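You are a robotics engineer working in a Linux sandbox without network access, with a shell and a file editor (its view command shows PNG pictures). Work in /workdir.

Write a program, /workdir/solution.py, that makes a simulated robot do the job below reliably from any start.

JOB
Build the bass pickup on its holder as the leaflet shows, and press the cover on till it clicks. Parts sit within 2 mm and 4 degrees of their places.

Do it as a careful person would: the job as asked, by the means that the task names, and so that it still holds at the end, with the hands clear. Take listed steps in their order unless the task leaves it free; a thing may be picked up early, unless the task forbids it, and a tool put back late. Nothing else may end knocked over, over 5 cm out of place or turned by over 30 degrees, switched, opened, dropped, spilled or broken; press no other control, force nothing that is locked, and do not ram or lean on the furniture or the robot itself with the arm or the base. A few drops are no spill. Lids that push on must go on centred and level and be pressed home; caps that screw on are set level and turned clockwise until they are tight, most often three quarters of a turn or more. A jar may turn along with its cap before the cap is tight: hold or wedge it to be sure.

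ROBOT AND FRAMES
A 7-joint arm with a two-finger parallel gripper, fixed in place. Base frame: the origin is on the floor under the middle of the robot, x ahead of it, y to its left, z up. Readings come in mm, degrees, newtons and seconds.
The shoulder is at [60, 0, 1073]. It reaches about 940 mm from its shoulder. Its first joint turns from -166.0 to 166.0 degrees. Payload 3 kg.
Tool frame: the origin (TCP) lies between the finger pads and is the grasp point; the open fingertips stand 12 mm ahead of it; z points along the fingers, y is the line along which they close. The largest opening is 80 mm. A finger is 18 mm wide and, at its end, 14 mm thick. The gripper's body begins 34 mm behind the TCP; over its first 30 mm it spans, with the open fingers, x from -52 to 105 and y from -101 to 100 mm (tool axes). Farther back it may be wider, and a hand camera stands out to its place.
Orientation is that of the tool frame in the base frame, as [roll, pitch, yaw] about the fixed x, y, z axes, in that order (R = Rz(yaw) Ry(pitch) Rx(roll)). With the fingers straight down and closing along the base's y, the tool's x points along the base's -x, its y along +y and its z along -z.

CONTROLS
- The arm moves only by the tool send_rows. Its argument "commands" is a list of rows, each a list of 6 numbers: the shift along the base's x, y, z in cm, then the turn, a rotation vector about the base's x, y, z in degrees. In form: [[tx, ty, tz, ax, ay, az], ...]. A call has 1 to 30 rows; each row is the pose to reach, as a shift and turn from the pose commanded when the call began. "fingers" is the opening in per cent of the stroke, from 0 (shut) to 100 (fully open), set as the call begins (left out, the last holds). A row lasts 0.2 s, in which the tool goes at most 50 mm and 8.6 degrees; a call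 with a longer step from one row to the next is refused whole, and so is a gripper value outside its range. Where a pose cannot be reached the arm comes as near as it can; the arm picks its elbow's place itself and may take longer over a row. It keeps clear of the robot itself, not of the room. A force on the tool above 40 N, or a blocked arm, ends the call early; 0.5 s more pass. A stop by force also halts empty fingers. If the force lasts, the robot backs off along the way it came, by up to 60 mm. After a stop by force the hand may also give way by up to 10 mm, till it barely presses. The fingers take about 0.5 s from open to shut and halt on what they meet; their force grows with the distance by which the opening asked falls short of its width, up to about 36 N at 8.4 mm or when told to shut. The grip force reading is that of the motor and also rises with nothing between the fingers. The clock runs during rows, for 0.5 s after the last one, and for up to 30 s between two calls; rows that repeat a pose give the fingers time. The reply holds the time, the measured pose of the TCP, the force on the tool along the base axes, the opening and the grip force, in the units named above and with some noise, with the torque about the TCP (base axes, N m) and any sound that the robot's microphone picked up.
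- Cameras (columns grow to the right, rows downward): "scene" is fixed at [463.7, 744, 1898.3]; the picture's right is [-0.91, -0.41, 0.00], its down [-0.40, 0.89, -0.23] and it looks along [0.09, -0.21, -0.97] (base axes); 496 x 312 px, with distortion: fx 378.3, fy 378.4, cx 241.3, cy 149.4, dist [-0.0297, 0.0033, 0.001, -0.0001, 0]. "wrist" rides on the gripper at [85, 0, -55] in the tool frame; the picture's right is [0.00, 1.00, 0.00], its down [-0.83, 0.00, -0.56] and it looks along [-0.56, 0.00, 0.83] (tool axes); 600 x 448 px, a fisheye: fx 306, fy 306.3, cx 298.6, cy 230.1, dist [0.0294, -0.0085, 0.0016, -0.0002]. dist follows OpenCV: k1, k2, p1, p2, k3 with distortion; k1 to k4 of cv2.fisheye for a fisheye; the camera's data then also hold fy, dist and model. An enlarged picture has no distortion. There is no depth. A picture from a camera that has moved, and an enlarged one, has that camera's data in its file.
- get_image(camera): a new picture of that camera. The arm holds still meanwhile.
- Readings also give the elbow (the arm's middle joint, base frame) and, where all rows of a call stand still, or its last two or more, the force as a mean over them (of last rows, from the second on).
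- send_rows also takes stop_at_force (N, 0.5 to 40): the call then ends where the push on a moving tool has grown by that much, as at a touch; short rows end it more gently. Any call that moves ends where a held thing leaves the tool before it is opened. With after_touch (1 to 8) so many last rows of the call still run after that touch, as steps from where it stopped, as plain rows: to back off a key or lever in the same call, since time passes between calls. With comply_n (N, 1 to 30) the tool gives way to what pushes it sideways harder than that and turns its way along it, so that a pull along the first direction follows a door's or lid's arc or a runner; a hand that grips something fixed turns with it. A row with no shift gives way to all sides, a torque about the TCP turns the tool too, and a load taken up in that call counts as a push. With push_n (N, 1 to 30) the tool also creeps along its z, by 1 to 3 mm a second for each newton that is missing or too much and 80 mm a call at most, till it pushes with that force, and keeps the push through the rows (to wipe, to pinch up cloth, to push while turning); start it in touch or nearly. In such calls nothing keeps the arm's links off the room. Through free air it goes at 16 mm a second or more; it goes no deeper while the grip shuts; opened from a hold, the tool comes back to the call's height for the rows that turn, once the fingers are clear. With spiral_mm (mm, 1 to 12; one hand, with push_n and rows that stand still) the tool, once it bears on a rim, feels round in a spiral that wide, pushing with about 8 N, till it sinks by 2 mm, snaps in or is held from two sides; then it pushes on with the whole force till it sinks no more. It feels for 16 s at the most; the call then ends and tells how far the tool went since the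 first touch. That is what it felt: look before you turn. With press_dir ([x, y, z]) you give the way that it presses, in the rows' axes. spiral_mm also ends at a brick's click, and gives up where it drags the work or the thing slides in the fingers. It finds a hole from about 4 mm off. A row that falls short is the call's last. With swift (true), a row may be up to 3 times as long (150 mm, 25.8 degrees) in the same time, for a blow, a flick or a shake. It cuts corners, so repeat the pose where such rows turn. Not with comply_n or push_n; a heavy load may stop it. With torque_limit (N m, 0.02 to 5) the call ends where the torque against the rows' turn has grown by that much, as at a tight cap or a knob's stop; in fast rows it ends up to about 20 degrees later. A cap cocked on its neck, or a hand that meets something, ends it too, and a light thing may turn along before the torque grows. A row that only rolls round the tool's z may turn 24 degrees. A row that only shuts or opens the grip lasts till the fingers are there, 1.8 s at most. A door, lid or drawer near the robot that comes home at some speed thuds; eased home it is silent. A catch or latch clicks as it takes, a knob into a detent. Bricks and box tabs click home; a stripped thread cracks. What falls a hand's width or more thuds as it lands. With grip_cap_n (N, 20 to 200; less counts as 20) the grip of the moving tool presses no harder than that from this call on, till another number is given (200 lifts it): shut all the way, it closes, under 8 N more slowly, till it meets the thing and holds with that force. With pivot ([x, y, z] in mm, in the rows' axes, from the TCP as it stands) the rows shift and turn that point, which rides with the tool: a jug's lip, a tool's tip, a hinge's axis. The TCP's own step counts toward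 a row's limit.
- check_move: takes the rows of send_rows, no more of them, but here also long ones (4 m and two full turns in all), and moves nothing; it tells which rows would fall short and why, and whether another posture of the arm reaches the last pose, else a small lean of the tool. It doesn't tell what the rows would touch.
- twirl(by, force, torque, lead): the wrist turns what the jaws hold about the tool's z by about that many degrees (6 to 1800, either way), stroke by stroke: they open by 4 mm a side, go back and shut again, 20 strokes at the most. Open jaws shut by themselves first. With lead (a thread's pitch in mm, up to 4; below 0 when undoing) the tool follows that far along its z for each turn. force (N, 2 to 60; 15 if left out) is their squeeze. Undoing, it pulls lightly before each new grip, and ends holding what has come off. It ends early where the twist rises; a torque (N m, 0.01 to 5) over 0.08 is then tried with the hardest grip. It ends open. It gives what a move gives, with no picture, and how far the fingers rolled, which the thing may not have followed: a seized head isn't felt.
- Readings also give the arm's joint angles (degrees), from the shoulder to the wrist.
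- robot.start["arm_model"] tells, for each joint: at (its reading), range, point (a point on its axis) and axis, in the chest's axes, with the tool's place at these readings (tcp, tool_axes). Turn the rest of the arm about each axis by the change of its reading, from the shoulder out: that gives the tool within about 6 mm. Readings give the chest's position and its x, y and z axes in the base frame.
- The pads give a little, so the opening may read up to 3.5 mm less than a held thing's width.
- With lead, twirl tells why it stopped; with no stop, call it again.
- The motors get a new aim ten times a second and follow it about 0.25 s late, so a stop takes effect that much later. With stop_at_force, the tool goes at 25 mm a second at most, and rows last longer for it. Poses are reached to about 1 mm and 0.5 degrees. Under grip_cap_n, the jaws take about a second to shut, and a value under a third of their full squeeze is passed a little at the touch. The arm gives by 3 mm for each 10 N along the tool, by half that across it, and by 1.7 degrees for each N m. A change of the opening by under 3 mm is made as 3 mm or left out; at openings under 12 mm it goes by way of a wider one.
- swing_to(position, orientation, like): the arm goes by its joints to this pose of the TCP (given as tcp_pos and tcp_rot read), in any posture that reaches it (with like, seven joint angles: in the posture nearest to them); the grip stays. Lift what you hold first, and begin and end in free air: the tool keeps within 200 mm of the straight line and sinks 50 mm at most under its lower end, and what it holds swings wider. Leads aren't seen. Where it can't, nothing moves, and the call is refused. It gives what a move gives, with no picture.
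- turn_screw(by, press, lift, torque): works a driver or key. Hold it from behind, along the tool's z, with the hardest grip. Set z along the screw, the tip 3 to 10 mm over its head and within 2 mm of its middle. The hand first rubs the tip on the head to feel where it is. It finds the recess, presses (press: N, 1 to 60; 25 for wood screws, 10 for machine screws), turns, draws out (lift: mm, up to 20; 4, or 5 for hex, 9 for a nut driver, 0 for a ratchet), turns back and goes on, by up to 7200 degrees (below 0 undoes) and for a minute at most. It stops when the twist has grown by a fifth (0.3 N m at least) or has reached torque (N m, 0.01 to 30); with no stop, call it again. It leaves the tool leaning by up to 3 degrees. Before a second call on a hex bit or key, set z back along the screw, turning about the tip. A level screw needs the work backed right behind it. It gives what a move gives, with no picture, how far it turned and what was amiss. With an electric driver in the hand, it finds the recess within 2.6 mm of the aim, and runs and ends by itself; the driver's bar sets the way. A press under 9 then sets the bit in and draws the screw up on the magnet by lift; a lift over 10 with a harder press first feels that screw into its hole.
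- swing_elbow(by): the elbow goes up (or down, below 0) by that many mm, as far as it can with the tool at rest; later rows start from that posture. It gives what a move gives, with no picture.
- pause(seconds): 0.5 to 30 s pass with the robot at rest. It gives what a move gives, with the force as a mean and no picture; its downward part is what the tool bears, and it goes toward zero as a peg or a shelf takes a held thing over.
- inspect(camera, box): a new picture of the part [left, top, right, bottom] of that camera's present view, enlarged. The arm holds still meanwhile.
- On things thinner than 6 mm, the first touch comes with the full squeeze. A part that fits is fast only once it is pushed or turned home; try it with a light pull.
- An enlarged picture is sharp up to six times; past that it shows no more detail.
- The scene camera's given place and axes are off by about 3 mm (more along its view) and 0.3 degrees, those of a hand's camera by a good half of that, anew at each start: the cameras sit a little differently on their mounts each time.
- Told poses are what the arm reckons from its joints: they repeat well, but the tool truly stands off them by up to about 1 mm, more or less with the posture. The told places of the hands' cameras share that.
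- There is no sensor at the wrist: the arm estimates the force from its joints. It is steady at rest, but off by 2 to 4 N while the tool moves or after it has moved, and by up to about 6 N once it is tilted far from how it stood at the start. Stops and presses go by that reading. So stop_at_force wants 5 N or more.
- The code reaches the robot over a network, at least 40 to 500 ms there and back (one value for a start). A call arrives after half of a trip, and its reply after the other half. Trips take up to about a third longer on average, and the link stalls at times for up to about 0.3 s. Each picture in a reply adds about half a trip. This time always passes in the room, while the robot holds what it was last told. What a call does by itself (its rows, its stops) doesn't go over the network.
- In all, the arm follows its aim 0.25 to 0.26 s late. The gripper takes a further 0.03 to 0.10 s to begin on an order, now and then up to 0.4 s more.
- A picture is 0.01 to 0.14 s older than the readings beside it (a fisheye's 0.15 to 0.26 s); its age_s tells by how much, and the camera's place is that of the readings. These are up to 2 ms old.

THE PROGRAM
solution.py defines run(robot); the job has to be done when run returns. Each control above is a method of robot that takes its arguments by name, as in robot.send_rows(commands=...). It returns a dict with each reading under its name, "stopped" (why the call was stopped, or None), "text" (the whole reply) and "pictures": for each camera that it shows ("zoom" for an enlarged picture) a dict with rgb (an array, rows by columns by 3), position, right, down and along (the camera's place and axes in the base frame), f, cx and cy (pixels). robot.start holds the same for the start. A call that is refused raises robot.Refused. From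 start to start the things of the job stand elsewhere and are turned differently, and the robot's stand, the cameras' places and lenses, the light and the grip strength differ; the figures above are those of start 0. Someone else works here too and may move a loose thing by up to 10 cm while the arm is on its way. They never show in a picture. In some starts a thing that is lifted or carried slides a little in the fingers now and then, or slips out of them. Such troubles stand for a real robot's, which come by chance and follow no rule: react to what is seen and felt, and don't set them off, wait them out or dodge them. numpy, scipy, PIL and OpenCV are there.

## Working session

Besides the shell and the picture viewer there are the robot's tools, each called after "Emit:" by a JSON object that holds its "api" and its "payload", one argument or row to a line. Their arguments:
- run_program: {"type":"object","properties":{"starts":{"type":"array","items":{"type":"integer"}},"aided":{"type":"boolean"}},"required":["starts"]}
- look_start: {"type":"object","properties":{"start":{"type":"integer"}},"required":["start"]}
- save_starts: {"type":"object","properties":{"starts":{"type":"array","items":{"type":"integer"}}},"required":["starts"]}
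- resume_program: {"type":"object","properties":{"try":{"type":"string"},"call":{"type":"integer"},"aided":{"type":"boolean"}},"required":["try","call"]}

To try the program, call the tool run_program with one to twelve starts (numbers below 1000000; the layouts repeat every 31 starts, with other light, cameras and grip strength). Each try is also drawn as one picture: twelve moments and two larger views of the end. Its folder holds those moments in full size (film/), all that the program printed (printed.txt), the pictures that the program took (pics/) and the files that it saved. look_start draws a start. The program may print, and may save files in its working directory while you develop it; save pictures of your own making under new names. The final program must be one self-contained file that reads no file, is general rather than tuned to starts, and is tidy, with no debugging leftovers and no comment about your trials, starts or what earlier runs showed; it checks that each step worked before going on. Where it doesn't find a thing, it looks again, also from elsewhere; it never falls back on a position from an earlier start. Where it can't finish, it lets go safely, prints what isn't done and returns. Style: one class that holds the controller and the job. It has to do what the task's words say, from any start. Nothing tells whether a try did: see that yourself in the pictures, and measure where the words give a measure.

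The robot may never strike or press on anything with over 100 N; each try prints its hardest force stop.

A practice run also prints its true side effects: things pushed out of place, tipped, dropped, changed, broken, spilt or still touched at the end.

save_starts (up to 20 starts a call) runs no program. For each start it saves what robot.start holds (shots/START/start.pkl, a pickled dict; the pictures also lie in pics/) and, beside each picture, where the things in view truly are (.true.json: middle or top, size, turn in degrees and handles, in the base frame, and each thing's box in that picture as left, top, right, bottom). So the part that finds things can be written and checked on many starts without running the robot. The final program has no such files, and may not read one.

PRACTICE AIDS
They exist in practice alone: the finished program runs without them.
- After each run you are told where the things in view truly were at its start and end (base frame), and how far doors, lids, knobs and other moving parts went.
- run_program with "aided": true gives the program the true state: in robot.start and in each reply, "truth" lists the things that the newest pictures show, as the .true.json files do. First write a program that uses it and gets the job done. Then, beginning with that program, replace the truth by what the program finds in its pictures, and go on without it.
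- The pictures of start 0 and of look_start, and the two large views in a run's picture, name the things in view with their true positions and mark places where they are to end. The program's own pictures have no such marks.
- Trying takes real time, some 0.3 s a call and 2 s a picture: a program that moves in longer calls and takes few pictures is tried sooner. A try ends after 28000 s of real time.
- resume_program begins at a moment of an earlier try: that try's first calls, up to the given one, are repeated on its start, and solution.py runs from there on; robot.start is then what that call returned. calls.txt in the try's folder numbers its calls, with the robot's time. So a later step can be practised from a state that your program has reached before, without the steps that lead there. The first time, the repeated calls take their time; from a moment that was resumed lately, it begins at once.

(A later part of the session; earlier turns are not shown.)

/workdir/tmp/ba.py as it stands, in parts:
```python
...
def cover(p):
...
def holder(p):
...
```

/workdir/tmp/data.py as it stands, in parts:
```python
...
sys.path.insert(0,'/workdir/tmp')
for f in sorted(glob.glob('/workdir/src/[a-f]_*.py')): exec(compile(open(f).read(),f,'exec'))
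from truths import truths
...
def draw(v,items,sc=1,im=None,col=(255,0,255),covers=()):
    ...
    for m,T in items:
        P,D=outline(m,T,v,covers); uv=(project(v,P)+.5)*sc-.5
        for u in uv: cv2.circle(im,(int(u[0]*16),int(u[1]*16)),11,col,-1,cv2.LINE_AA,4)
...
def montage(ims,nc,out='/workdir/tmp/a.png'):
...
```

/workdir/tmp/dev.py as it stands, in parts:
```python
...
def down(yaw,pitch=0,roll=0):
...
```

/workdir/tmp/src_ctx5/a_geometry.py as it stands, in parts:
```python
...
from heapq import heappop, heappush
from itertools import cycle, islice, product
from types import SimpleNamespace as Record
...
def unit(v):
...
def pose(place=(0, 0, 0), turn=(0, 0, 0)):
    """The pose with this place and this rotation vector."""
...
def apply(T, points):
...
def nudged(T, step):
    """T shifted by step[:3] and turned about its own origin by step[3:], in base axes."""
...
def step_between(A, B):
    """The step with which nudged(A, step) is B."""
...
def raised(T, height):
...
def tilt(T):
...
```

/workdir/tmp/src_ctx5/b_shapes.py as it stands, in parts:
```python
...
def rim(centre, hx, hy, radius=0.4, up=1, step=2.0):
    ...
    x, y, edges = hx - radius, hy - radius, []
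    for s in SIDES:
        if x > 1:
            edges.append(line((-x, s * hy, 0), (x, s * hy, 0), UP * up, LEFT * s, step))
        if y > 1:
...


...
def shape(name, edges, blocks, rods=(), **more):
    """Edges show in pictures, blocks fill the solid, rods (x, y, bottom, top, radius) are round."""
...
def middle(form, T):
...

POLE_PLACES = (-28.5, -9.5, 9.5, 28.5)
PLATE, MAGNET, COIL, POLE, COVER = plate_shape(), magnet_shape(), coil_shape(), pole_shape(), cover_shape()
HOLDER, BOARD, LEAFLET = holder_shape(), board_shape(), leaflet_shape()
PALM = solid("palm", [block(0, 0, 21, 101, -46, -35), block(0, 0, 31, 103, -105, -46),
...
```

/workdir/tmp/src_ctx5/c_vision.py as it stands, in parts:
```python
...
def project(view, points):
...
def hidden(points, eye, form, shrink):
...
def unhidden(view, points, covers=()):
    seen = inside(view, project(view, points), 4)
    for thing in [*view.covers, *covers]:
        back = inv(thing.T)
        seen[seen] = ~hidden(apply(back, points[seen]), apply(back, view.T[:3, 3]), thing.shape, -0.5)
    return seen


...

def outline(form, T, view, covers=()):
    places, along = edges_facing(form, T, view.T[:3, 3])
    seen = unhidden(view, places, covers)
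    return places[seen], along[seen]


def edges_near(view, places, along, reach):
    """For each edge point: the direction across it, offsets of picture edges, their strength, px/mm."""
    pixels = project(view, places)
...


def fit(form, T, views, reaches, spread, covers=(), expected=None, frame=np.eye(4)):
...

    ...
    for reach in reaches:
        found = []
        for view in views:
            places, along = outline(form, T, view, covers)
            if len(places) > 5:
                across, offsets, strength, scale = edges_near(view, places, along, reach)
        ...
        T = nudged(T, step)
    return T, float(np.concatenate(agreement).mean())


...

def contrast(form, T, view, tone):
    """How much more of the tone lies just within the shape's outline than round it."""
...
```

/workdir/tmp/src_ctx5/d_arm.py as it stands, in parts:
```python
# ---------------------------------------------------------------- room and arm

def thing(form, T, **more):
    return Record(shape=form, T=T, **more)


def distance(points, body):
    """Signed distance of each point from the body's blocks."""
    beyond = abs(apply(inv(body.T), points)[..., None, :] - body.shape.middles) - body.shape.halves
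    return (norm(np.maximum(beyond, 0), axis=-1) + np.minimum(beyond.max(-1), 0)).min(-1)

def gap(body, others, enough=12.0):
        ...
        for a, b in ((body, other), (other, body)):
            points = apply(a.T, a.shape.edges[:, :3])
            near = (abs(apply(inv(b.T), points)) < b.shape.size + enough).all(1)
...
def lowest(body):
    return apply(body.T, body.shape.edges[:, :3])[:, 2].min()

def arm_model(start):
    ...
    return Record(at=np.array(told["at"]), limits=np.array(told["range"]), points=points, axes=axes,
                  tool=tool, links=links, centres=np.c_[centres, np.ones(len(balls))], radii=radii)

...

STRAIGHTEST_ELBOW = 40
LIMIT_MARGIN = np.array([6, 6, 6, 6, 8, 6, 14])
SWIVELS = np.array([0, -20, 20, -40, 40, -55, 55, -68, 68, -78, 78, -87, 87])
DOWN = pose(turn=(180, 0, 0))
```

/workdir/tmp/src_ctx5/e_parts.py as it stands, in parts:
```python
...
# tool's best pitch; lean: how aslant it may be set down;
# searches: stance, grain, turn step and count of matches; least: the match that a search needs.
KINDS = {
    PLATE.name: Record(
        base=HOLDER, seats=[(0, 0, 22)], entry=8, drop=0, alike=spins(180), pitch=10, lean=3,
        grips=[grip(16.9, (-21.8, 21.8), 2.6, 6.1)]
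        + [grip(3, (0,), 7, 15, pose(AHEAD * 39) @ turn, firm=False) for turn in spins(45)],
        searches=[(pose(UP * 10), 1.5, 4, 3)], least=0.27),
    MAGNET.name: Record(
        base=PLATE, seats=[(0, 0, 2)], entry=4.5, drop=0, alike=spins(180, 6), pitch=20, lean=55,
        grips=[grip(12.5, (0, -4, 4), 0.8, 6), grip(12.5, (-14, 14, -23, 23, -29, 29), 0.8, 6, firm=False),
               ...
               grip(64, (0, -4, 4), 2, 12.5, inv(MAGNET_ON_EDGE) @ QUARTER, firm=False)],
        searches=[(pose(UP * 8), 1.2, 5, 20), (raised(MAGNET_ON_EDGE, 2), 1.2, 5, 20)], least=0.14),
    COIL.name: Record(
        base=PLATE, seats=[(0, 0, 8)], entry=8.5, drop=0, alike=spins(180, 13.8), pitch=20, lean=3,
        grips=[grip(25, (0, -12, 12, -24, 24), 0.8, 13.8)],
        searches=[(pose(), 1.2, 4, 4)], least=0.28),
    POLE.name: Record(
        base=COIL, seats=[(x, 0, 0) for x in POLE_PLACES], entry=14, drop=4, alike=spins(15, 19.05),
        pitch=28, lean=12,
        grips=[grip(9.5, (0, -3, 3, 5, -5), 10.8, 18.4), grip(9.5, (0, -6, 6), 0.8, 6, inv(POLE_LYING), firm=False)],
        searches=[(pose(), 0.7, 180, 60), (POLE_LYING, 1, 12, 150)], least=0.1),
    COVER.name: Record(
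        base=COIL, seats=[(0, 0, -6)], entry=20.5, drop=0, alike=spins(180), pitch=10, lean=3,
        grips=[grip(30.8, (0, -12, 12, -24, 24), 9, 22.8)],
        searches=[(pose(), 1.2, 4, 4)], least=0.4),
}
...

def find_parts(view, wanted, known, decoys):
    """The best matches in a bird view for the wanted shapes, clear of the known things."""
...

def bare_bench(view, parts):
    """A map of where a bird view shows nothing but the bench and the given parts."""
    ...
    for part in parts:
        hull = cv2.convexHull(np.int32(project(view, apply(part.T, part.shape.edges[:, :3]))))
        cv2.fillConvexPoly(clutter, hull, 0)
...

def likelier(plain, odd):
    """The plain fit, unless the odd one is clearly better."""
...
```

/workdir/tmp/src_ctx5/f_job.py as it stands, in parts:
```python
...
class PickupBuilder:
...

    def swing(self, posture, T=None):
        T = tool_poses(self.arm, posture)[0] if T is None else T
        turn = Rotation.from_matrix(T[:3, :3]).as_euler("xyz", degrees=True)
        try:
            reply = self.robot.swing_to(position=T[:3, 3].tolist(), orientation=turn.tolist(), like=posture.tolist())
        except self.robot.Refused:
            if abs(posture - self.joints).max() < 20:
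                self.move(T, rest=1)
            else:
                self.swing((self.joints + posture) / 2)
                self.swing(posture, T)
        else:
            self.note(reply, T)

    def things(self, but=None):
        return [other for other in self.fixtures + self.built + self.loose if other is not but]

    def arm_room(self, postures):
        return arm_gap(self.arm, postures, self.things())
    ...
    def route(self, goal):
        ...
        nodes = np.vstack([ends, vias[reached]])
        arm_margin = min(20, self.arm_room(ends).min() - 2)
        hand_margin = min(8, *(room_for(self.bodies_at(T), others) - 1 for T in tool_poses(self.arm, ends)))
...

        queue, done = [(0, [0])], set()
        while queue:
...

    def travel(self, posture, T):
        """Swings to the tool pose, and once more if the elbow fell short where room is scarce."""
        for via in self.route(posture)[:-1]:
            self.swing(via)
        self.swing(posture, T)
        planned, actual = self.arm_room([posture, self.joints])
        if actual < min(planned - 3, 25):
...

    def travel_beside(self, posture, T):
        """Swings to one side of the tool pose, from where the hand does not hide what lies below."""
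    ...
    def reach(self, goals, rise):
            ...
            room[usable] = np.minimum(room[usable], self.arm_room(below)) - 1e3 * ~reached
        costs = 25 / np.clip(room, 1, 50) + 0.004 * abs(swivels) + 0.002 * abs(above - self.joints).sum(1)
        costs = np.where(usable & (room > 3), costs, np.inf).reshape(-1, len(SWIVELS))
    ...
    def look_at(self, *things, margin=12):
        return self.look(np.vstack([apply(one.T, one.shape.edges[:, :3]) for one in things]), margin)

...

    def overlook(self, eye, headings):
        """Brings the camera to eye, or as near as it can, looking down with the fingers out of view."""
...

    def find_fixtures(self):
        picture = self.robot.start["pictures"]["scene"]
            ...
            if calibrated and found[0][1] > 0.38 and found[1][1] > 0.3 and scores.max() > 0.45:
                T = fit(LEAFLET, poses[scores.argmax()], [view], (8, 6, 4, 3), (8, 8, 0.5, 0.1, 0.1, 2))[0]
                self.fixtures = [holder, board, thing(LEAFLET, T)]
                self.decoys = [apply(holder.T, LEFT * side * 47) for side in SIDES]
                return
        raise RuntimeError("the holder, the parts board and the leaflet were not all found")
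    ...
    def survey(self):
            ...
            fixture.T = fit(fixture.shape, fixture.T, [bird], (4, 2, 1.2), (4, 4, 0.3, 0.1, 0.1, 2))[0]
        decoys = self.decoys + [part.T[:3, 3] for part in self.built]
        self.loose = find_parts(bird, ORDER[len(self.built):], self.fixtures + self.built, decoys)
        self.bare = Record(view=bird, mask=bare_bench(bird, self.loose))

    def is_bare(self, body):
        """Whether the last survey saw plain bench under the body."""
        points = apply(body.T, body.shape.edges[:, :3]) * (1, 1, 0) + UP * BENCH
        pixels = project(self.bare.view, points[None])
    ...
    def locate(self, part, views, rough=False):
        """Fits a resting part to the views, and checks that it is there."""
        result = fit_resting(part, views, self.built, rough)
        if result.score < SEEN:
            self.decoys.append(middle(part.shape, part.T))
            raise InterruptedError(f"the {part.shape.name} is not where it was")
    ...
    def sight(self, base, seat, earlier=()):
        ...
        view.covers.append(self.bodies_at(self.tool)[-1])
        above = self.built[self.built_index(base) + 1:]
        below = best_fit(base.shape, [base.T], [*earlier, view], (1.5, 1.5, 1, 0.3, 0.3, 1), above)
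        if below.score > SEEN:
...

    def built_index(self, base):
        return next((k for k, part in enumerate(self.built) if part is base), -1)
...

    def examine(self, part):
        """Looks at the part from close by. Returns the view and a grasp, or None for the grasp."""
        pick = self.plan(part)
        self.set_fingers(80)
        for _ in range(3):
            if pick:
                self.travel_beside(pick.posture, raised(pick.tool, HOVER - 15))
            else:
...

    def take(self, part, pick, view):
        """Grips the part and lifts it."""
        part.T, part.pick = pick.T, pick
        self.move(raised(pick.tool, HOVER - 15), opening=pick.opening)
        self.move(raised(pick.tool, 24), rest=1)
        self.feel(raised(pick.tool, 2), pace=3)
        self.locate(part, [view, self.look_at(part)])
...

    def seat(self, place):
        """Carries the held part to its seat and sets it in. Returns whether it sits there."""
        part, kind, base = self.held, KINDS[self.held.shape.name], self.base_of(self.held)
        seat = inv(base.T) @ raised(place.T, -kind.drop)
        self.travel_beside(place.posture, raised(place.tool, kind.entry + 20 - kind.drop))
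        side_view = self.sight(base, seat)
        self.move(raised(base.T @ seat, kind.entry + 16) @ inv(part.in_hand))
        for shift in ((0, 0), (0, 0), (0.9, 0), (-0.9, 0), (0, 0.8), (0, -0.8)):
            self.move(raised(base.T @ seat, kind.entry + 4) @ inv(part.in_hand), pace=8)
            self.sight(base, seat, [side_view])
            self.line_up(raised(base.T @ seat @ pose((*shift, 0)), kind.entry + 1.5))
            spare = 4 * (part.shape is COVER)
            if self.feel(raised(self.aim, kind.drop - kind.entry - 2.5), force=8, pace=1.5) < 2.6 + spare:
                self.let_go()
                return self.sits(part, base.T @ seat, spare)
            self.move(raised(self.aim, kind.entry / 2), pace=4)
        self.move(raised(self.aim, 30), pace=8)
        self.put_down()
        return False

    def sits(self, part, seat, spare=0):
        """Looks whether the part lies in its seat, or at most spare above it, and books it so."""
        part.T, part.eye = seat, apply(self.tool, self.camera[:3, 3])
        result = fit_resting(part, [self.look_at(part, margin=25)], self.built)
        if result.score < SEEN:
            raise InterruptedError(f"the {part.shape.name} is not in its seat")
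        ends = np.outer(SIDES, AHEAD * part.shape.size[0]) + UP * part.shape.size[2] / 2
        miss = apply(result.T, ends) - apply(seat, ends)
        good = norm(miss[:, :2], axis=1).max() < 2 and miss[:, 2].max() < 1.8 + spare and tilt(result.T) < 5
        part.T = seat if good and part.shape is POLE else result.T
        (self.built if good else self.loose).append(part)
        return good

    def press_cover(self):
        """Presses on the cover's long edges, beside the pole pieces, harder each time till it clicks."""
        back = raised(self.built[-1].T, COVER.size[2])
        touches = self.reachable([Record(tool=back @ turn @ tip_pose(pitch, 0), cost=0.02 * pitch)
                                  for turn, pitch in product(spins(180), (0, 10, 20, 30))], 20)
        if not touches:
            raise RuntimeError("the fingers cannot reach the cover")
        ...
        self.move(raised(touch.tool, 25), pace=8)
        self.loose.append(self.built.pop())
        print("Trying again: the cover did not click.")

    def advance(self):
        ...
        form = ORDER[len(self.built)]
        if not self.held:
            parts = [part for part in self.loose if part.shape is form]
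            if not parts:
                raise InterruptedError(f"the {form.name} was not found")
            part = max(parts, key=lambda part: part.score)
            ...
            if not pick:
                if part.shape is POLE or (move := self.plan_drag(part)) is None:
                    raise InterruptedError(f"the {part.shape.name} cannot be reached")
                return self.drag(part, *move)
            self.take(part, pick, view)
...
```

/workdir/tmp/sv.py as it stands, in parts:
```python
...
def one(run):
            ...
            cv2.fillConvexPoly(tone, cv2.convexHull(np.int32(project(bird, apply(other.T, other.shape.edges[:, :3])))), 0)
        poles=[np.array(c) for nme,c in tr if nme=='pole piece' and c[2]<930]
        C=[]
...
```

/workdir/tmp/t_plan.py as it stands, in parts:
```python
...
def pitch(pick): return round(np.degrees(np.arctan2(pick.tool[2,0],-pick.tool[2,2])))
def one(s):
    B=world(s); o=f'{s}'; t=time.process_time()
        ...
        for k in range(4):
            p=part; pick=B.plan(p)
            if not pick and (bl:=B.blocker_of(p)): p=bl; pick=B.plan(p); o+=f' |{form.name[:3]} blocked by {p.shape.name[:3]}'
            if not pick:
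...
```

View /workdir/tmp/a.png

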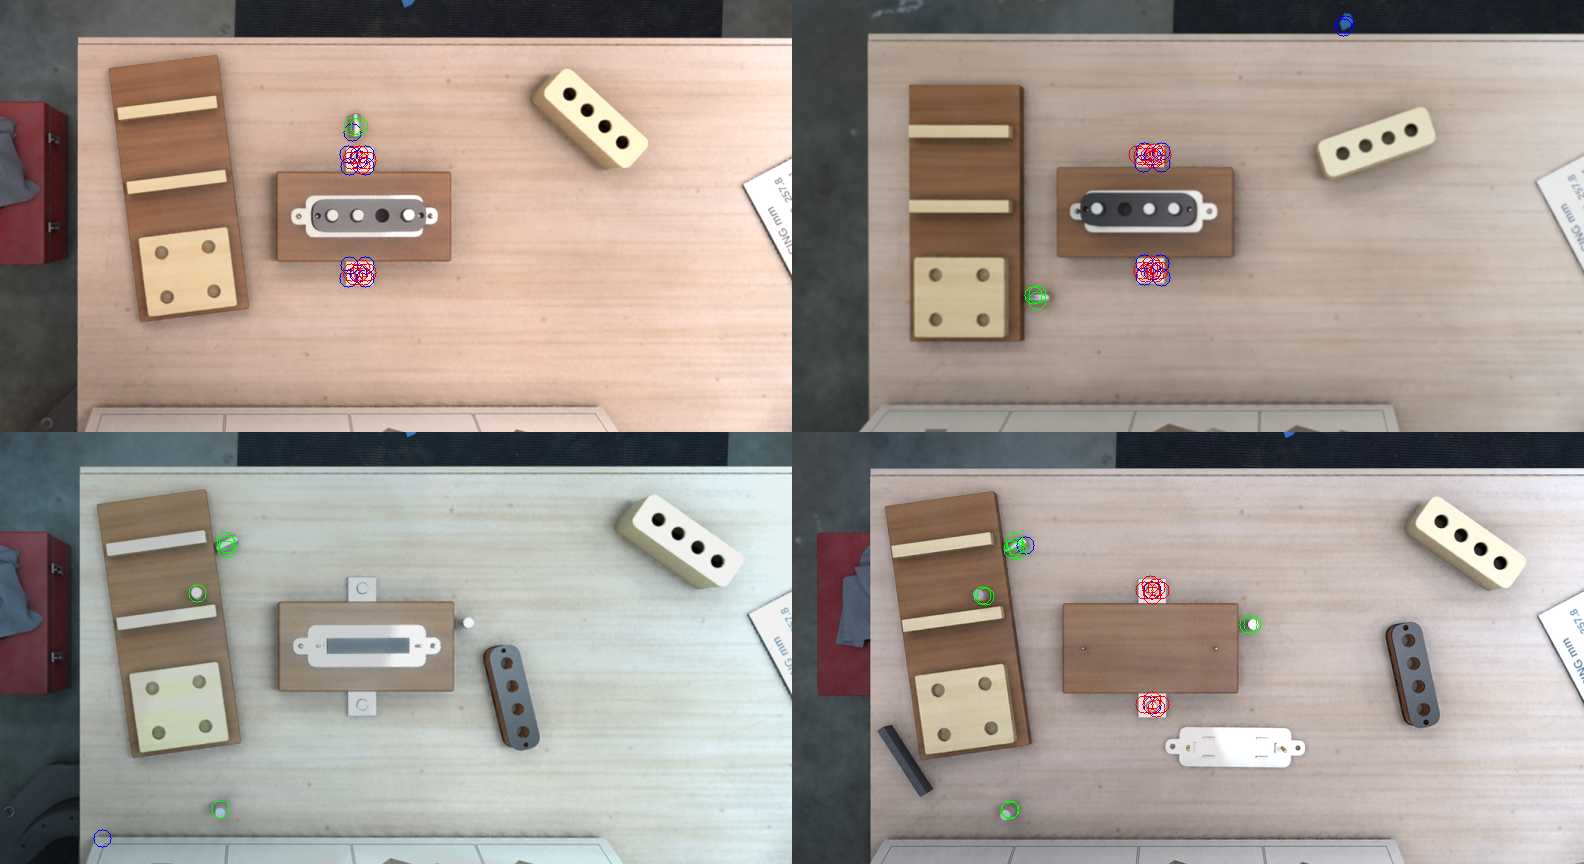

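```bash
cd /workdir; cat > tmp/ed.py <<'E'
def sub(f,*pairs):
    p='/workdir/src/'+f+'.py'; s=open(p).read()
    for a,b in zip(pairs[::2],pairs[1::2]):
        if isinstance(a,tuple):
            assert s.count(a[0])==1,(f,a[0],s.count(a[0])); i=s.index(a[0]); j=s.index(a[1],i+1); s=s[:i]+b+s[j:]
        else:
            assert s.count(a)==1,(f,a,s.count(a)); s=s.replace(a,b)
    open(p,'w').write(s)
E
cd tmp; python - <<'E'
from ed import sub
sub('c_vision',
('def outline(','def edges_near('),'''def outline(form, T, view, covers=()):
    """Places and directions of the edge points that show in the view, and how many face it."""
    places, along = edges_facing(form, T, view.T[:3, 3])
    seen = unhidden(view, places, covers)
    return places[seen], along[seen], len(places)


''',
'''        found = []
        for view in views:
            places, along = outline(form, T, view, covers)
''','''        found, facing = [], 0
        for view in views:
            places, along, count = outline(form, T, view, covers)
            facing += count
''',
'''    return T, float(np.concatenate(agreement).mean())''',
'''    agreement = np.concatenate(agreement)
    return T, float(agreement.sum() / max(len(agreement), 0.3 * facing))''',
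'''    for thing in [*view.covers, *covers]:
        back = inv(thing.T)
        seen[seen] = ~hidden(apply(back, points[seen]), apply(back, view.T[:3, 3]), thing.shape, -0.5)
''','''    for cover in [*view.covers, *covers]:
        back = inv(cover.T)
        seen[seen] = ~hidden(apply(back, points[seen]), apply(back, view.T[:3, 3]), cover.shape, -0.5)
''',
'def contrast(','''def pixel_hull(view, points):
    return cv2.convexHull(np.int32(project(view, points)))


def contrast(''')
sub('d_arm',
'centres=np.c_[centres, np.ones(len(balls))], radii=radii)','centres=np.c_[centres, np.ones(len(balls))], radii=radii + ARM_SPARE)',
'''STRAIGHTEST_ELBOW = 40
LIMIT_MARGIN = np.array([6, 6, 6, 6, 8, 6, 14])
SWIVELS = np.array([0, -20, 20, -40, 40, -55, 55, -68, 68, -78, 78, -87, 87])
DOWN = pose(turn=(180, 0, 0))


''','',
'''room and arm

''','''room and arm

ARM_SPARE = 8
STRAIGHTEST_ELBOW = 40
LIMIT_MARGIN = np.array([6, 6, 6, 6, 8, 6, 14])
SWIVELS = np.array([0, -20, 20, -40, 40, -55, 55, -68, 68, -78, 78, -87, 87])
DOWN = pose(turn=(180, 0, 0))


''',
'''def distance(''','''def points_of(body):
    return apply(body.T, body.shape.edges[:, :3])


def distance(''',
'points = apply(a.T, a.shape.edges[:, :3])','points = points_of(a)',
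'return apply(body.T, body.shape.edges[:, :3])[:, 2].min()','return points_of(body)[:, 2].min()')
sub('e_parts',
('def find_parts(','def bare_bench('),'''def candidates_for(form, view, known, decoys):
    """Matches of the shape in a bird view, the best first.

    A small part also has to differ in tone from what is round it, above all where it overlaps known things.
    """
    grey, dark = tones(view)
    bright = cv2.findContours(np.uint8(dark < 0.5), cv2.RETR_EXTERNAL, cv2.CHAIN_APPROX_SIMPLE)[0]
    bench = cv2.convexHull(max(bright, key=cv2.contourArea))
    tone = grey * dark if form is MAGNET else grey * (1 - dark)
    greys = [points_of(other) for other in known if other.shape.name in KINDS]
    greys += [apply(other.T, tab[:, :3]) for other in known if other.shape is HOLDER for tab in CLAMP_TABS]
    for points in greys if form is POLE else ():
        cv2.fillConvexPoly(tone, pixel_hull(view, points), 0)
    found = []
    for stance, grain, step, tries in KINDS[form.name].searches:
        for T, score in propose(form, stance, view, grain, range(0, 180, step), tries):
            part, centre = thing(form, T, eye=view.T[:3, 3]), middle(form, T)
            if form is MAGNET or form is POLE:
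                score *= contrast(form, T, view, tone) + 0.2 + 0.2 * (form is POLE and gap(part, known) > 2)
            score *= 0.5 ** sum(norm((place - centre)[:2]) < 13 for place in decoys)
            part.score = score * (1 if cv2.pointPolygonTest(bench, project(view, centre), False) > 0 else 0.3)
            if part.score > KINDS[form.name].least and unhidden(view, centre[None])[0]:
                found.append(part)
    return sorted(found, key=lambda part: -part.score)


def find_parts(view, wanted, known, decoys):
    """The best matches in a bird view for the wanted shapes, each resting on the known things or the bench."""
    found = []
    for form in (PLATE, COVER, COIL, MAGNET, POLE):
        count = sum(one is form for one in wanted)
        for part in candidates_for(form, view, known + found, decoys) if count else ():
            others = found + [other for other in known if other.shape is form]
            apart = [norm((middle(form, part.T) - middle(other.shape, other.T))[:2]) for other in others]
            if count and min(apart, default=99) > 9:
                part.T = fit(form, part.T, [view], (2, 1.2), (3, 3, 0.5, 0.3, 0.3, 3))[0]
                found.append(part)
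                count -= 1
    found.sort(key=lambda part: -part.shape.size[2] * (part.shape is not PLATE))
    for k, part in enumerate(found):
        part.T = settled(part, known + found[:k])
    return found


''',
'hull = cv2.convexHull(np.int32(project(view, apply(part.T, part.shape.edges[:, :3]))))','hull = pixel_hull(view, points_of(part))',
'searches=[(pose(UP * 10), 1.5, 4, 3)], least=0.27)','searches=[(pose(UP * 10), 1.5, 4, 3)], least=0.2, sure=0.33)',
'1.2, 5, 20)], least=0.14)','1.2, 5, 20)], least=0.1, sure=0.45)',
'searches=[(pose(), 1.2, 4, 4)], least=0.28)','searches=[(pose(), 1.2, 4, 4), (pose(UP * 30), 1.2, 4, 2)], least=0.2, sure=0.36)',
'1, 12, 150)], least=0.1)','1, 12, 150)], least=0.05, sure=0.48)',
'searches=[(pose(), 1.2, 4, 4)], least=0.4)','searches=[(pose(), 1.2, 4, 4), (pose(UP * 35), 1.2, 4, 2)], least=0.2, sure=0.33)',
'''# searches: stance, grain, turn step and count of matches; least: the match that a search needs.''',
'''# searches: stance, grain, turn step and count of matches; least, sure: the match that a search and
# a close look need.''')
sub('b_shapes',
'''    for s in SIDES:
        tab = rim((0, s * 47, 3), 11.2, 11.2)
''','''    for s, tab in zip(SIDES, CLAMP_TABS):
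''',
'''POLE_PLACES = (-28.5, -9.5, 9.5, 28.5)
''','''POLE_PLACES = (-28.5, -9.5, 9.5, 28.5)
CLAMP_TABS = [rim((0, s * 47, 3), 11.2, 11.2) for s in SIDES]
''')
sub('f_job',
('    def swing(','    def things('),'''    def swing(self, posture, T=None):
        """Goes by the joints to the posture. The elbow swivels less than asked, so it asks for more."""
        T = tool_poses(self.arm, posture)[0] if T is None else T
        turn = Rotation.from_matrix(T[:3, :3]).as_euler("xyz", degrees=True)
        like = follow(self.arm, [posture * (1, 1, 1.055, 1, 1, 1, 1)], [T], keep_swivel=True)[0][0]
        like = like if abs(like - posture).max() < 12 else posture
        try:
            reply = self.robot.swing_to(position=T[:3, 3].tolist(), orientation=turn.tolist(), like=like.tolist())
        except self.robot.Refused:
            if abs(posture - self.joints).max() < 20:
                self.move(T, rest=1)
            else:
                self.swing((self.joints + posture) / 2)
                self.swing(posture, T)
        else:
            self.note(reply, T)

''',
('        arm_margin = min(20','        queue, done'),'''        arm_rooms = self.arm_room(ends) - 2
        hand_rooms = np.array([room_for(self.bodies_at(T), others) - 1 for T in tool_poses(self.arm, ends)])

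        def is_clear(a, b):
            """Room may be as scarce as at the route's ends only near them."""
            postures = np.linspace(nodes[a], nodes[b], int(abs(nodes[a] - nodes[b]) @ (4, 4, 2, 3, 2, 2, 1) / 10) + 3)
            away = np.maximum(abs(postures[:, None] - ends).sum(2) - 15, 0)
            arm_needs, hand_needs = (arm_rooms + 0.2 * away).min(1), (hand_rooms + 0.1 * away).min(1)
            return (self.arm_room(postures) > np.minimum(arm_needs, 14)).all() and all(
                room_for(self.bodies_at(T), others) > min(need, 8)
                for T, need in zip(tool_poses(self.arm, postures), hand_needs))

''',
('    def travel(','    def travel_beside('),'''    def travel(self, posture, T):
        for via in self.route(posture)[:-1]:
            self.swing(via)
        self.swing(posture, T)

''',
'''costs = 25 / np.clip(room, 1, 50) + 0.004''','''costs = 25 / np.clip(room + 3, 1, 50) + 0.004''',
'self.look(np.vstack([apply(one.T, one.shape.edges[:, :3]) for one in things]), margin)','self.look(np.vstack([points_of(one) for one in things]), margin)',
('    def overlook(','    def find_fixtures('),'''    def outlooks(self, eye, headings):
        """Tool poses that put the camera at eye or nearer to the robot, with the fingers out of its view down."""
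        inward = unit((self.arm.points[0] - eye) * (1, 1, 0))
        for retreat, rise in ((0, 0), (50, 0), (100, 30), (150, 80), (220, 150)):
            tools = [pose(eye + inward * retreat + UP * rise, UP * angle) @ DOWN @ pose(turn=LEFT * 20)
                     @ pose(-self.camera[:3, 3]) for angle in headings]
            yield from self.reachable([Record(tool=T, cost=0) for T in tools
                                       if room_for(self.bodies_at(T), self.things()) > 10], 0)

    def overlook(self, eye, headings):
        if (outlook := next(self.outlooks(eye, headings), None)) is None:
            raise InterruptedError("the camera cannot be brought over the bench")
        self.travel(outlook.posture, outlook.tool)

    def would_see(self, T, part):
        """Whether the open hand is free at T, and its camera has a good view of the part."""
        bodies = hand(T, 80)
        view = Record(rgb=self.lens["rgb"], T=T @ self.camera, f=self.lens["f"], covers=bodies[:2],
                      centre=np.array([self.lens["cx"], self.lens["cy"]]))
        places, _, facing = outline(part.shape, part.T, view, self.things(but=part))
        return len(places) > 0.55 * facing and room_for(bodies, self.things()) > 8

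    def behold(self, part, pick=None):
        """Two views of the part from side by side, if it can be from over the grasp."""
        outlooks = chain([Record(tool=raised(pick.tool, HOVER), posture=pick.posture)] if pick else [],
                         self.outlooks(middle(part.shape, part.T) + UP * 170, range(0, 360, 20)))
        for outlook in outlooks:
            pair = [outlook.tool @ pose(LEFT * 26 * side) for side in SIDES]
            postures, reached = follow(self.arm, [outlook.posture] * 2, pair, keep_swivel=True)
            if reached.all() and self.arm_room(postures).min() > 6 and all(self.would_see(T, part) for T in pair):
                break
        else:
            self.decoys.append(middle(part.shape, part.T))
            raise InterruptedError(f"there is no good view of the {part.shape.name}")
        self.set_fingers(80)
        views = []
        for posture, T in zip(postures, pair):
            self.travel(posture, T)
            views.append(self.look_at(part, margin=35))
        return views

''',
'''                self.decoys = [apply(holder.T, LEFT * side * 47) for side in SIDES]
''','''                self.decoys = [apply(holder.T, tab[:, :3]).mean(0) for tab in CLAMP_TABS]
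''',
'''        decoys = self.decoys + [part.T[:3, 3] for part in self.built]
''','''        leaflet = self.fixtures[2]
        views[0].covers = views[0].covers[:2]
        T, score = fit(LEAFLET, leaflet.T, views[:1], (12, 8, 6, 4, 3), (8, 8, 0.5, 0.1, 0.1, 2))
        leaflet.T = T if score > 0.3 else leaflet.T
        decoys = self.decoys + [part.T[:3, 3] for part in self.built[:1]]
''',
'points = apply(body.T, body.shape.edges[:, :3]) * (1, 1, 0) + UP * BENCH','points = points_of(body) * (1, 1, 0) + UP * BENCH',
'''        result = fit_resting(part, views, self.built, rough)
        if result.score < SEEN:
''','''        result = fit_resting(part, views, self.things(but=part), rough)
        if result.score < (KINDS[part.shape.name].sure if rough else SEEN):
''',
'''        above = self.built[self.built_index(base) + 1:]
''','''        above = [other for other in self.built if other.T[2, 3] > base.T[2, 3] - 1 and other is not base]
''',
('    def built_index(','    # ----'),'',
('    def examine(','    def take('),'''    def examine(self, part):
        """Looks at the part from close by. Returns the last view and a grasp, or None for the grasp."""
        views = self.behold(part, self.plan(part))
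        self.locate(part, views, rough=True)
        return views[-1], self.plan(part)

''',
'''        self.move(raised(pick.tool, HOVER - 15), opening=pick.opening)
        self.move(raised(pick.tool, 24), rest=1)
''','''        self.travel(pick.posture, raised(pick.tool, HOVER - 15))
        self.move(raised(pick.tool, 24), rest=3, opening=pick.opening)
''',
('    def seat(self','    def press_cover('),'''    def seat(self, place):
        """Carries the held part to its seat, sets it in and checks that it sits there."""
        part, kind, base = self.held, KINDS[self.held.shape.name], self.base_of(self.held)
        seat = inv(base.T) @ raised(place.T, -kind.drop)
        self.travel_beside(place.posture, raised(place.tool, kind.entry + 20 - kind.drop))
        side_view = self.sight(base, seat)
        self.move(raised(base.T @ seat, kind.entry + 16) @ inv(part.in_hand))
        for shift in ((0, 0), (0, 0), (0.9, 0), (-0.9, 0), (0, 0.8), (0, -0.8)):
            self.move(raised(base.T @ seat, kind.entry + 4) @ inv(part.in_hand), pace=8)
            self.sight(base, seat, [side_view])
            self.line_up(raised(base.T @ seat @ pose((*shift, 0)), kind.entry + 1.5))
            if self.feel(raised(self.aim, kind.drop - kind.entry - 2.5), force=8, pace=1.5) < 2.6 + kind.proud:
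                break
            self.move(raised(self.aim, kind.entry / 2), pace=4)
        else:
            self.move(raised(self.aim, 30), pace=8)
            self.put_down()
            raise InterruptedError(f"the {part.shape.name} does not go into its seat")
        self.let_go()
        part.T = base.T @ seat
        (self.built if self.sits(part, [self.look_at(part, margin=25)]) else self.loose).append(part)

    def sits(self, part, views):
        """Whether the views show the part in the seat where it is supposed to be. Notes where it is."""
        kind, seat = KINDS[part.shape.name], part.T
        result = fit_resting(part, views, [other for other in self.built if other is not part])
        ends = np.outer(SIDES, AHEAD * part.shape.size[0]) + UP * part.shape.size[2] / 2
        miss = apply(result.T, ends) - apply(seat, ends)
        good = norm(miss[:, :2], axis=1).max() < 2 and miss[:, 2].max() < 1.8 + kind.proud and tilt(result.T) < 5
        if result.score > SEEN and not (good and part.shape is POLE):
            part.T = result.T
        return good and result.score > SEEN

    def review(self):
        """Counts the uppermost parts as loose again, till one is seen to sit in its place."""
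        while self.built and not self.sits(self.built[-1], self.behold(self.built[-1])):
            self.loose.append(self.built.pop())

''',
'''        if not self.held:
            self.survey()
''','''        if not self.held:
            self.review()
            self.survey()
''',
'''        self.loose.append(self.built.pop())
        print("Trying again: the cover did not click.")''','''        self.loose.append(self.built.pop())
        print("Trying again: the cover did not click.")''',
'''                if part.shape is POLE or (move := self.plan_drag(part)) is None:
''','''                if part.shape is POLE or (move := self.plan_drag(part)) is None:
                    self.decoys.append(middle(part.shape, part.T))
''')
sub('e_parts',
'entry=8, drop=0,','entry=8, drop=0, proud=0,','entry=4.5, drop=0,','entry=4.5, drop=0, proud=0,','entry=8.5, drop=0,','entry=8.5, drop=0, proud=0,','entry=14, drop=4,','entry=14, drop=4, proud=0,','entry=20.5, drop=0,','entry=20.5, drop=0, proud=4,')
sub('a_geometry','import cycle, islice','import chain, cycle, islice')
E
sed -i 's/P,D=outline(m,T,v,covers)/P,D,_=outline(m,T,v,covers)/' data.py
cat > sv3.py <<'E'
from sv import *
def one(run):
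    o=''
    for n,(k,B,V,tr) in enumerate(surveys(run)):
        if n>3: break
        bird=bird_view(V,B.work_area(),330,180,0.5); H=B.fixtures[0].T
        decoys=[apply(H,t[:,:3]).mean(0) for t in CLAMP_TABS]+[p.T[:3,3] for p in B.built[:1]]
        L=find_parts(bird,ORDER[len(B.built):],B.fixtures+B.built,decoys)
        V[0].covers=V[0].covers[:2]; T,sc=fit(LEAFLET,B.fixtures[2].T,V[:1],(12,8,6,4,3),(8,8,.5,.1,.1,2)); st=step_between(B.fixtures[2].T,T)
        o+=f' | v{k} L{sc:.2f},{norm(st[:2]):.0f},{st[5]:.1f}'
        for p in L:
            m=middle(p.shape,p.T); d=min([norm(m-c) for nm,c in tr if nm==p.shape.name],default=99)
            if d>5 or p.score<.3: o+=f' {p.shape.name[:3]}{p.score:.2f}'+(f'!{d:.0f}' if d>5 else '')
        if len(L)<len(ORDER)-len(B.built): o+=' MISSING'
    return run[9:]+o
if __name__=='__main__':
    runs=[os.path.basename(r) for r in sorted(glob.glob('../runs/019*')+glob.glob('../runs/020*')) if os.path.exists(r+'/log.pkl')]
    for o in Pool(2).imap(one,runs): print(o)
E
time python sv3.py
```

```text
65 | v3 L0.48,1,-0.1 bas0.46!7
68 | v3 L0.42,1,0.1 | v18 L0.41,1,0.1 | v51 L0.40,1,0.4 cov0.39!171 | v55 L0.32,1,0.2 cov0.42!125
70 | v3 L0.41,1,-0.1 | v26 L0.48,1,-0.1
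73 | v3 L0.40,1,0.1 | v43 L0.42,1,0.1 cov0.39!195 | v47 L0.44,1,-0.1 cov0.41!151 | v51 L0.50,2,-0.2
81 | v3 L0.41,1,-0.0 | v21 L0.41,1,-0.0
89 | v3 L0.47,1,-0.1 | v21 L0.45,1,-0.1 | v57 L0.48,1,-0.0 cov0.41!262 | v61 L0.43,1,-0.0 cov0.35!256
100 | v3 L0.36,1,0.2 | v44 L0.38,1,0.1
104 | v3 L0.52,1,-0.1 | v43 L0.52,1,-0.1 | v48 L0.50,2,-0.1 | v161 L0.52,2,-0.1 cov0.33!59
105 | v3 L0.46,1,-0.2 mag0.53!14 | v13 L0.44,1,-0.2 mag0.51!14 | v18 L0.43,1,-0.2 | v53 L0.40,1,-0.1
106 | v3 L0.41,0,0.0 cov0.59!99 pol0.73!99 pol0.72!99 pol0.66!99 pol0.65!99 coi0.56!99 mag0.62!99 bas0.44!99 | v44 L0.42,0,0.0 | v49 L0.40,3,-0.4 | v54 L0.41,3,-0.4
113 | v3 L0.49,1,-0.2 bas0.44!8 | v40 L0.48,1,-0.2 | v45 L0.44,2,-0.1 | v50 L0.46,2,0.5
120 | v3 L0.53,1,-0.0 pol0.23!16 | v27 L0.50,2,0.0 pol0.21!15 | v33 L0.43,1,0.0 pol0.23 pol0.19 pol0.14 | v64 L0.51,2,-0.0
121 | v3 L0.48,1,-0.2 | v32 L0.15,1,-0.6 | v48 L0.17,1,-0.8 | v54 L0.15,2,-0.2
93 | v3 L0.39,1,0.2 pol0.17!327 | v18 L0.49,2,-0.1 pol0.17!327
99 | v3 L0.51,2,0.1 | v18 L0.50,2,0.0 mag0.61!5 | v35 L0.51,2,0.0 | v40 L0.50,2,0.0
real	1m19.429s
user	2m18.759s
sys	0m3.679s
```

```bash
cd /workdir/tmp; cat > sv4.py <<'E'
from sv import *
ims=[]
for a in sys.argv[1:]:
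    run,kk=a.split(':')
    for k,B,V,tr in surveys(run):
        if k!=int(kk): continue
        bird=bird_view(V,B.work_area(),330,180,0.5); H=B.fixtures[0].T
        decoys=[apply(H,t[:,:3]).mean(0) for t in CLAMP_TABS]+[p.T[:3,3] for p in B.built[:1]]
        L=find_parts(bird,ORDER[len(B.built):],B.fixtures+B.built,decoys); im=draw(bird,[(p.shape,p.T) for p in L],.6)
        for p in L: cv2.putText(im,f'{p.score:.2f}',tuple(map(int,project(bird,p.T[:3,3])*.6+8)),0,.45,(0,0,255),1)
        print([c for n,c in tr if n=='pole piece'],[middle(POLE,p.T).round().tolist() for p in L if p.shape is POLE])
        ims.append(im)
montage(ims,2)
E
python sv4.py 020_start120:3 020_start93:18
```

```text
[(399.0, 379.0, 909.0), (381.0, 554.0, 918.0), (403.0, 597.0, 905.0), (597.0, 531.0, 909.0)] [[400.0, 381.0, 910.0], [382.0, 556.0, 919.0], [404.0, 599.0, 905.0], [414.0, 596.0, 916.0]]
[(546.0, 416.0, 909.0), (566.0, 560.0, 915.0), (479.0, 411.0, 909.0), (470.0, 560.0, 909.0)] [[470.0, 559.0, 910.0], [479.0, 410.0, 910.0], [546.0, 416.0, 910.0], [892.0, 534.0, 905.0]]
```

View /workdir/tmp/a.png

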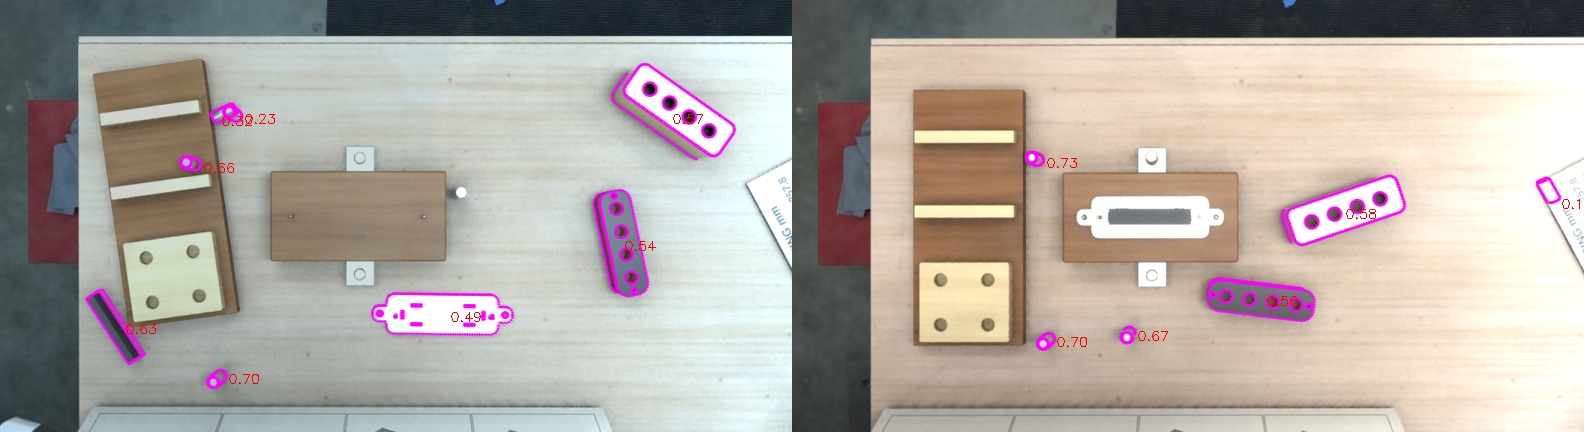

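```bash
cd /workdir/tmp; python - <<'E'
from ed import sub
sub('e_parts',
'''                score *= contrast(form, T, view, tone) + 0.2 + 0.2 * (form is POLE and gap(part, known) > 2)
''','''                score *= score * (contrast(form, T, view, tone) + 0.2 + 0.2 * (gap(part, known) > 2))
''',
'''            others = found + [other for other in known if other.shape is form]
            apart = [norm((middle(form, part.T) - middle(other.shape, other.T))[:2]) for other in others]
            if count and min(apart, default=99) > 9:
''','''            twins = [other for other in known + found if other.shape is form]
            apart = [norm((middle(form, part.T) - middle(other.shape, other.T))[:2]) for other in found + twins]
            if count and min(apart, default=99) > 9 and gap(part, twins) > -1:
''',
'least=0.1, sure=0.45','least=0.04, sure=0.45','least=0.05, sure=0.48','least=0.02, sure=0.48')
sub('f_job',
'''                self.decoys = [apply(holder.T, tab[:, :3]).mean(0) for tab in CLAMP_TABS]
''','',
'''        if result.score < (KINDS[part.shape.name].sure if rough else SEEN):
''','''        sunk = lowest(thing(part.shape, result.T)) < BENCH - 4
        if sunk or result.score < (KINDS[part.shape.name].sure if rough else SEEN):
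''',
('        leaflet = self.fixtures[2]\n','        decoys = self'),'''        self.follow_leaflet(views[0])
''',
'''    def is_bare(''','''    def follow_leaflet(self, view):
        """Keeps track of the leaflet, which stands loose."""
        leaflet, view = self.fixtures[2], Record(**{**vars(view), "covers": view.covers[:2]})
        poses = np.array([nudged(leaflet.T, (x, y, 0, 0, 0, turn))
                          for x, y, turn in product(range(-60, 61, 6), range(-60, 61, 6), range(-16, 17, 2))])
        T, score = fit_leaflet(poses[match(LEAFLET, poses, view, 3).argmax()], view)
        if score > max(0.3, fit_leaflet(leaflet.T, view)[1] + 0.03):
            leaflet.T = T

    def is_bare(''',
'''                T = fit(LEAFLET, poses[scores.argmax()], [view], (8, 6, 4, 3), (8, 8, 0.5, 0.1, 0.1, 2))[0]
                self.fixtures = [holder, board, thing(LEAFLET, T)]
''','''                self.fixtures = [holder, board, thing(LEAFLET, fit_leaflet(poses[scores.argmax()], view)[0])]
''')
sub('e_parts','''def likelier(''','''def fit_leaflet(T, view):
    return fit(LEAFLET, T, [view], (8, 6, 4, 3), (8, 8, 0.5, 0.1, 0.1, 2))


def likelier(''')
sub('f_job','''        if score > max(0.3, fit_leaflet(leaflet.T, view)[1] + 0.03):
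            leaflet.T = T
''','''        leaflet.T = T if score > 0.3 else leaflet.T
''')
E
sed -i 's/decoys=\[apply(H,t\[:,:3\]).mean(0) for t in CLAMP_TABS\]+/decoys=/' sv3.py sv4.py
python - <<'E'
s=open('/workdir/tmp/sv3.py').read()
a=s.index("        V[0].covers"); b=s.index("        for p in L")
s=s[:a]+"        T0=B.fixtures[2].T; B.follow_leaflet(V[0]); st=step_between(T0,B.fixtures[2].T); o+=f' |v{k}'+(f' L{norm(st[:2]):.0f},{st[5]:.1f}' if norm(st[:2])>3 or not st[0] else '')\n"+s[b:]
s=s.replace("p.score<.3:","p.score<.15:")
open('/workdir/tmp/sv3.py','w').write(s)
E
python sv3.py
```

```text
65 |v3 bas0.46!7
68 |v3 |v18 L6,-1.9 |v51 cov0.39!171 |v55 L4,-0.4 cov0.42!125
70 |v3 pol0.12 |v26 pol0.12
73 |v3 |v43 cov0.39!195 |v47 cov0.41!151 |v51
81 |v3 |v21
89 |v3 pol0.15 |v21 |v57 cov0.41!262 |v61 cov0.35!256
100 |v3 |v44
104 |v3 |v43 |v48 |v161 cov0.33!59
105 |v3 mag0.26!14 |v13 mag0.24!14 |v18 |v53
106 |v3 cov0.59!99 pol0.39!99 pol0.37!99 pol0.36!99 pol0.30!99 coi0.56!99 mag0.33!99 bas0.44!99 |v44 |v49 L8,-0.2 |v54 L11,-0.4
113 |v3 pol0.10 bas0.44!8 |v40 pol0.12 |v45 pol0.12 |v50 pol0.11
120 |v3 pol0.14 pol0.11 |v27 pol0.14 pol0.10 |v33 pol0.09 pol0.09 pol0.08 |v64 L5,0.1
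121 |v3 |v32 L21,-5.4 |v48 L20,-5.3 |v54 L18,-6.2
93 |v3 pol0.06!53 |v18 pol0.05!53
99 |v3 |v18 mag0.32!5 |v35 |v40
```

```bash
cd /workdir/tmp; python - <<'E'
from ed import sub
sub('f_job','''        T, score = fit_leaflet(poses[match(LEAFLET, poses, view, 3).argmax()], view)
''','''        starts = leaflet.T, poses[match(LEAFLET, poses, view, 3).argmax()]
        T, score = max((fit_leaflet(T, view) for T in starts), key=lambda result: result[1])
''')
s=open('t_plan.py').read()
s=s.replace("p=part; pick=B.plan(p)\n","p=part; pick=B.plan(p); o+=see(B,p,pick)\n").replace("def one(s):",'''def see(B,p,pick):
    ns=[]; B.set_fingers=lambda o:None; B.look_at=lambda *a,**k:None; B.opening=80
    B.travel=lambda q,T: ns.append(route(B,q))
    try: B.behold(p,pick)
    except InterruptedError: return f' |{p.shape.name[:3]} NOVIEW'
    return f' |{p.shape.name[:3]} view{ns}' if 'X' in ns or ns[1]!=1 else ''
def one(s):''')
open('t_plan.py','w').write(s)
E
time python t_plan.py 0 6 7 11 12 14 19 25 27 29
```

```text
0 |coi top80 p20 r50 c3.7 n1 30s
6 |coi hook80 p20 r24 c3.9 n1 |pol p43 c3.7 n11 |cov top120 p47 r14 c11.3 n3 55s
7 |cov hook80 p0 r50 c5.3 n1 34s
11 |cov top120 p47 r26 c10.5 n2 36s
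12 |cov hook120 p35 r17 c6.3 n2 37s
14 |cov top120 p35 r10 c8.3 n2 31s
19 |mag move w64 lean0 p36 c7.3 n31 |coi top50 p35 r13 c7.3 n1 |coi hook25 p35 r20 c3.9 n1 |coi blocked by cov |coi move w30.8 lean0 p0 c2.0 n11 |coi p43 c4.2 n12 47s
25 |mag move w12.5 lean0 p20 c1.4 n11 |coi top50 p60 r19 c6.7 n2 |coi top80 p47 r12 c9.7 n2 |cov p10 c4.7 n12 41s
27 |mag move w64 lean0 p20 c0.7 n11 |coi hook120 p35 r36 c3.4 n2 |pol move w9.5 lean90 p28 c1.5 n11 |pol move w9.5 lean11 p-27 c3.9 n12 |cov top50 p60 r16 c9.1 n2 |cov top120 p47 r35 c7.5 n1 87s
29 |cov hook80 p20 r47 c3.1 n2 35s
real	3m58.380s
user	7m13.903s
sys	0m4.177s
```

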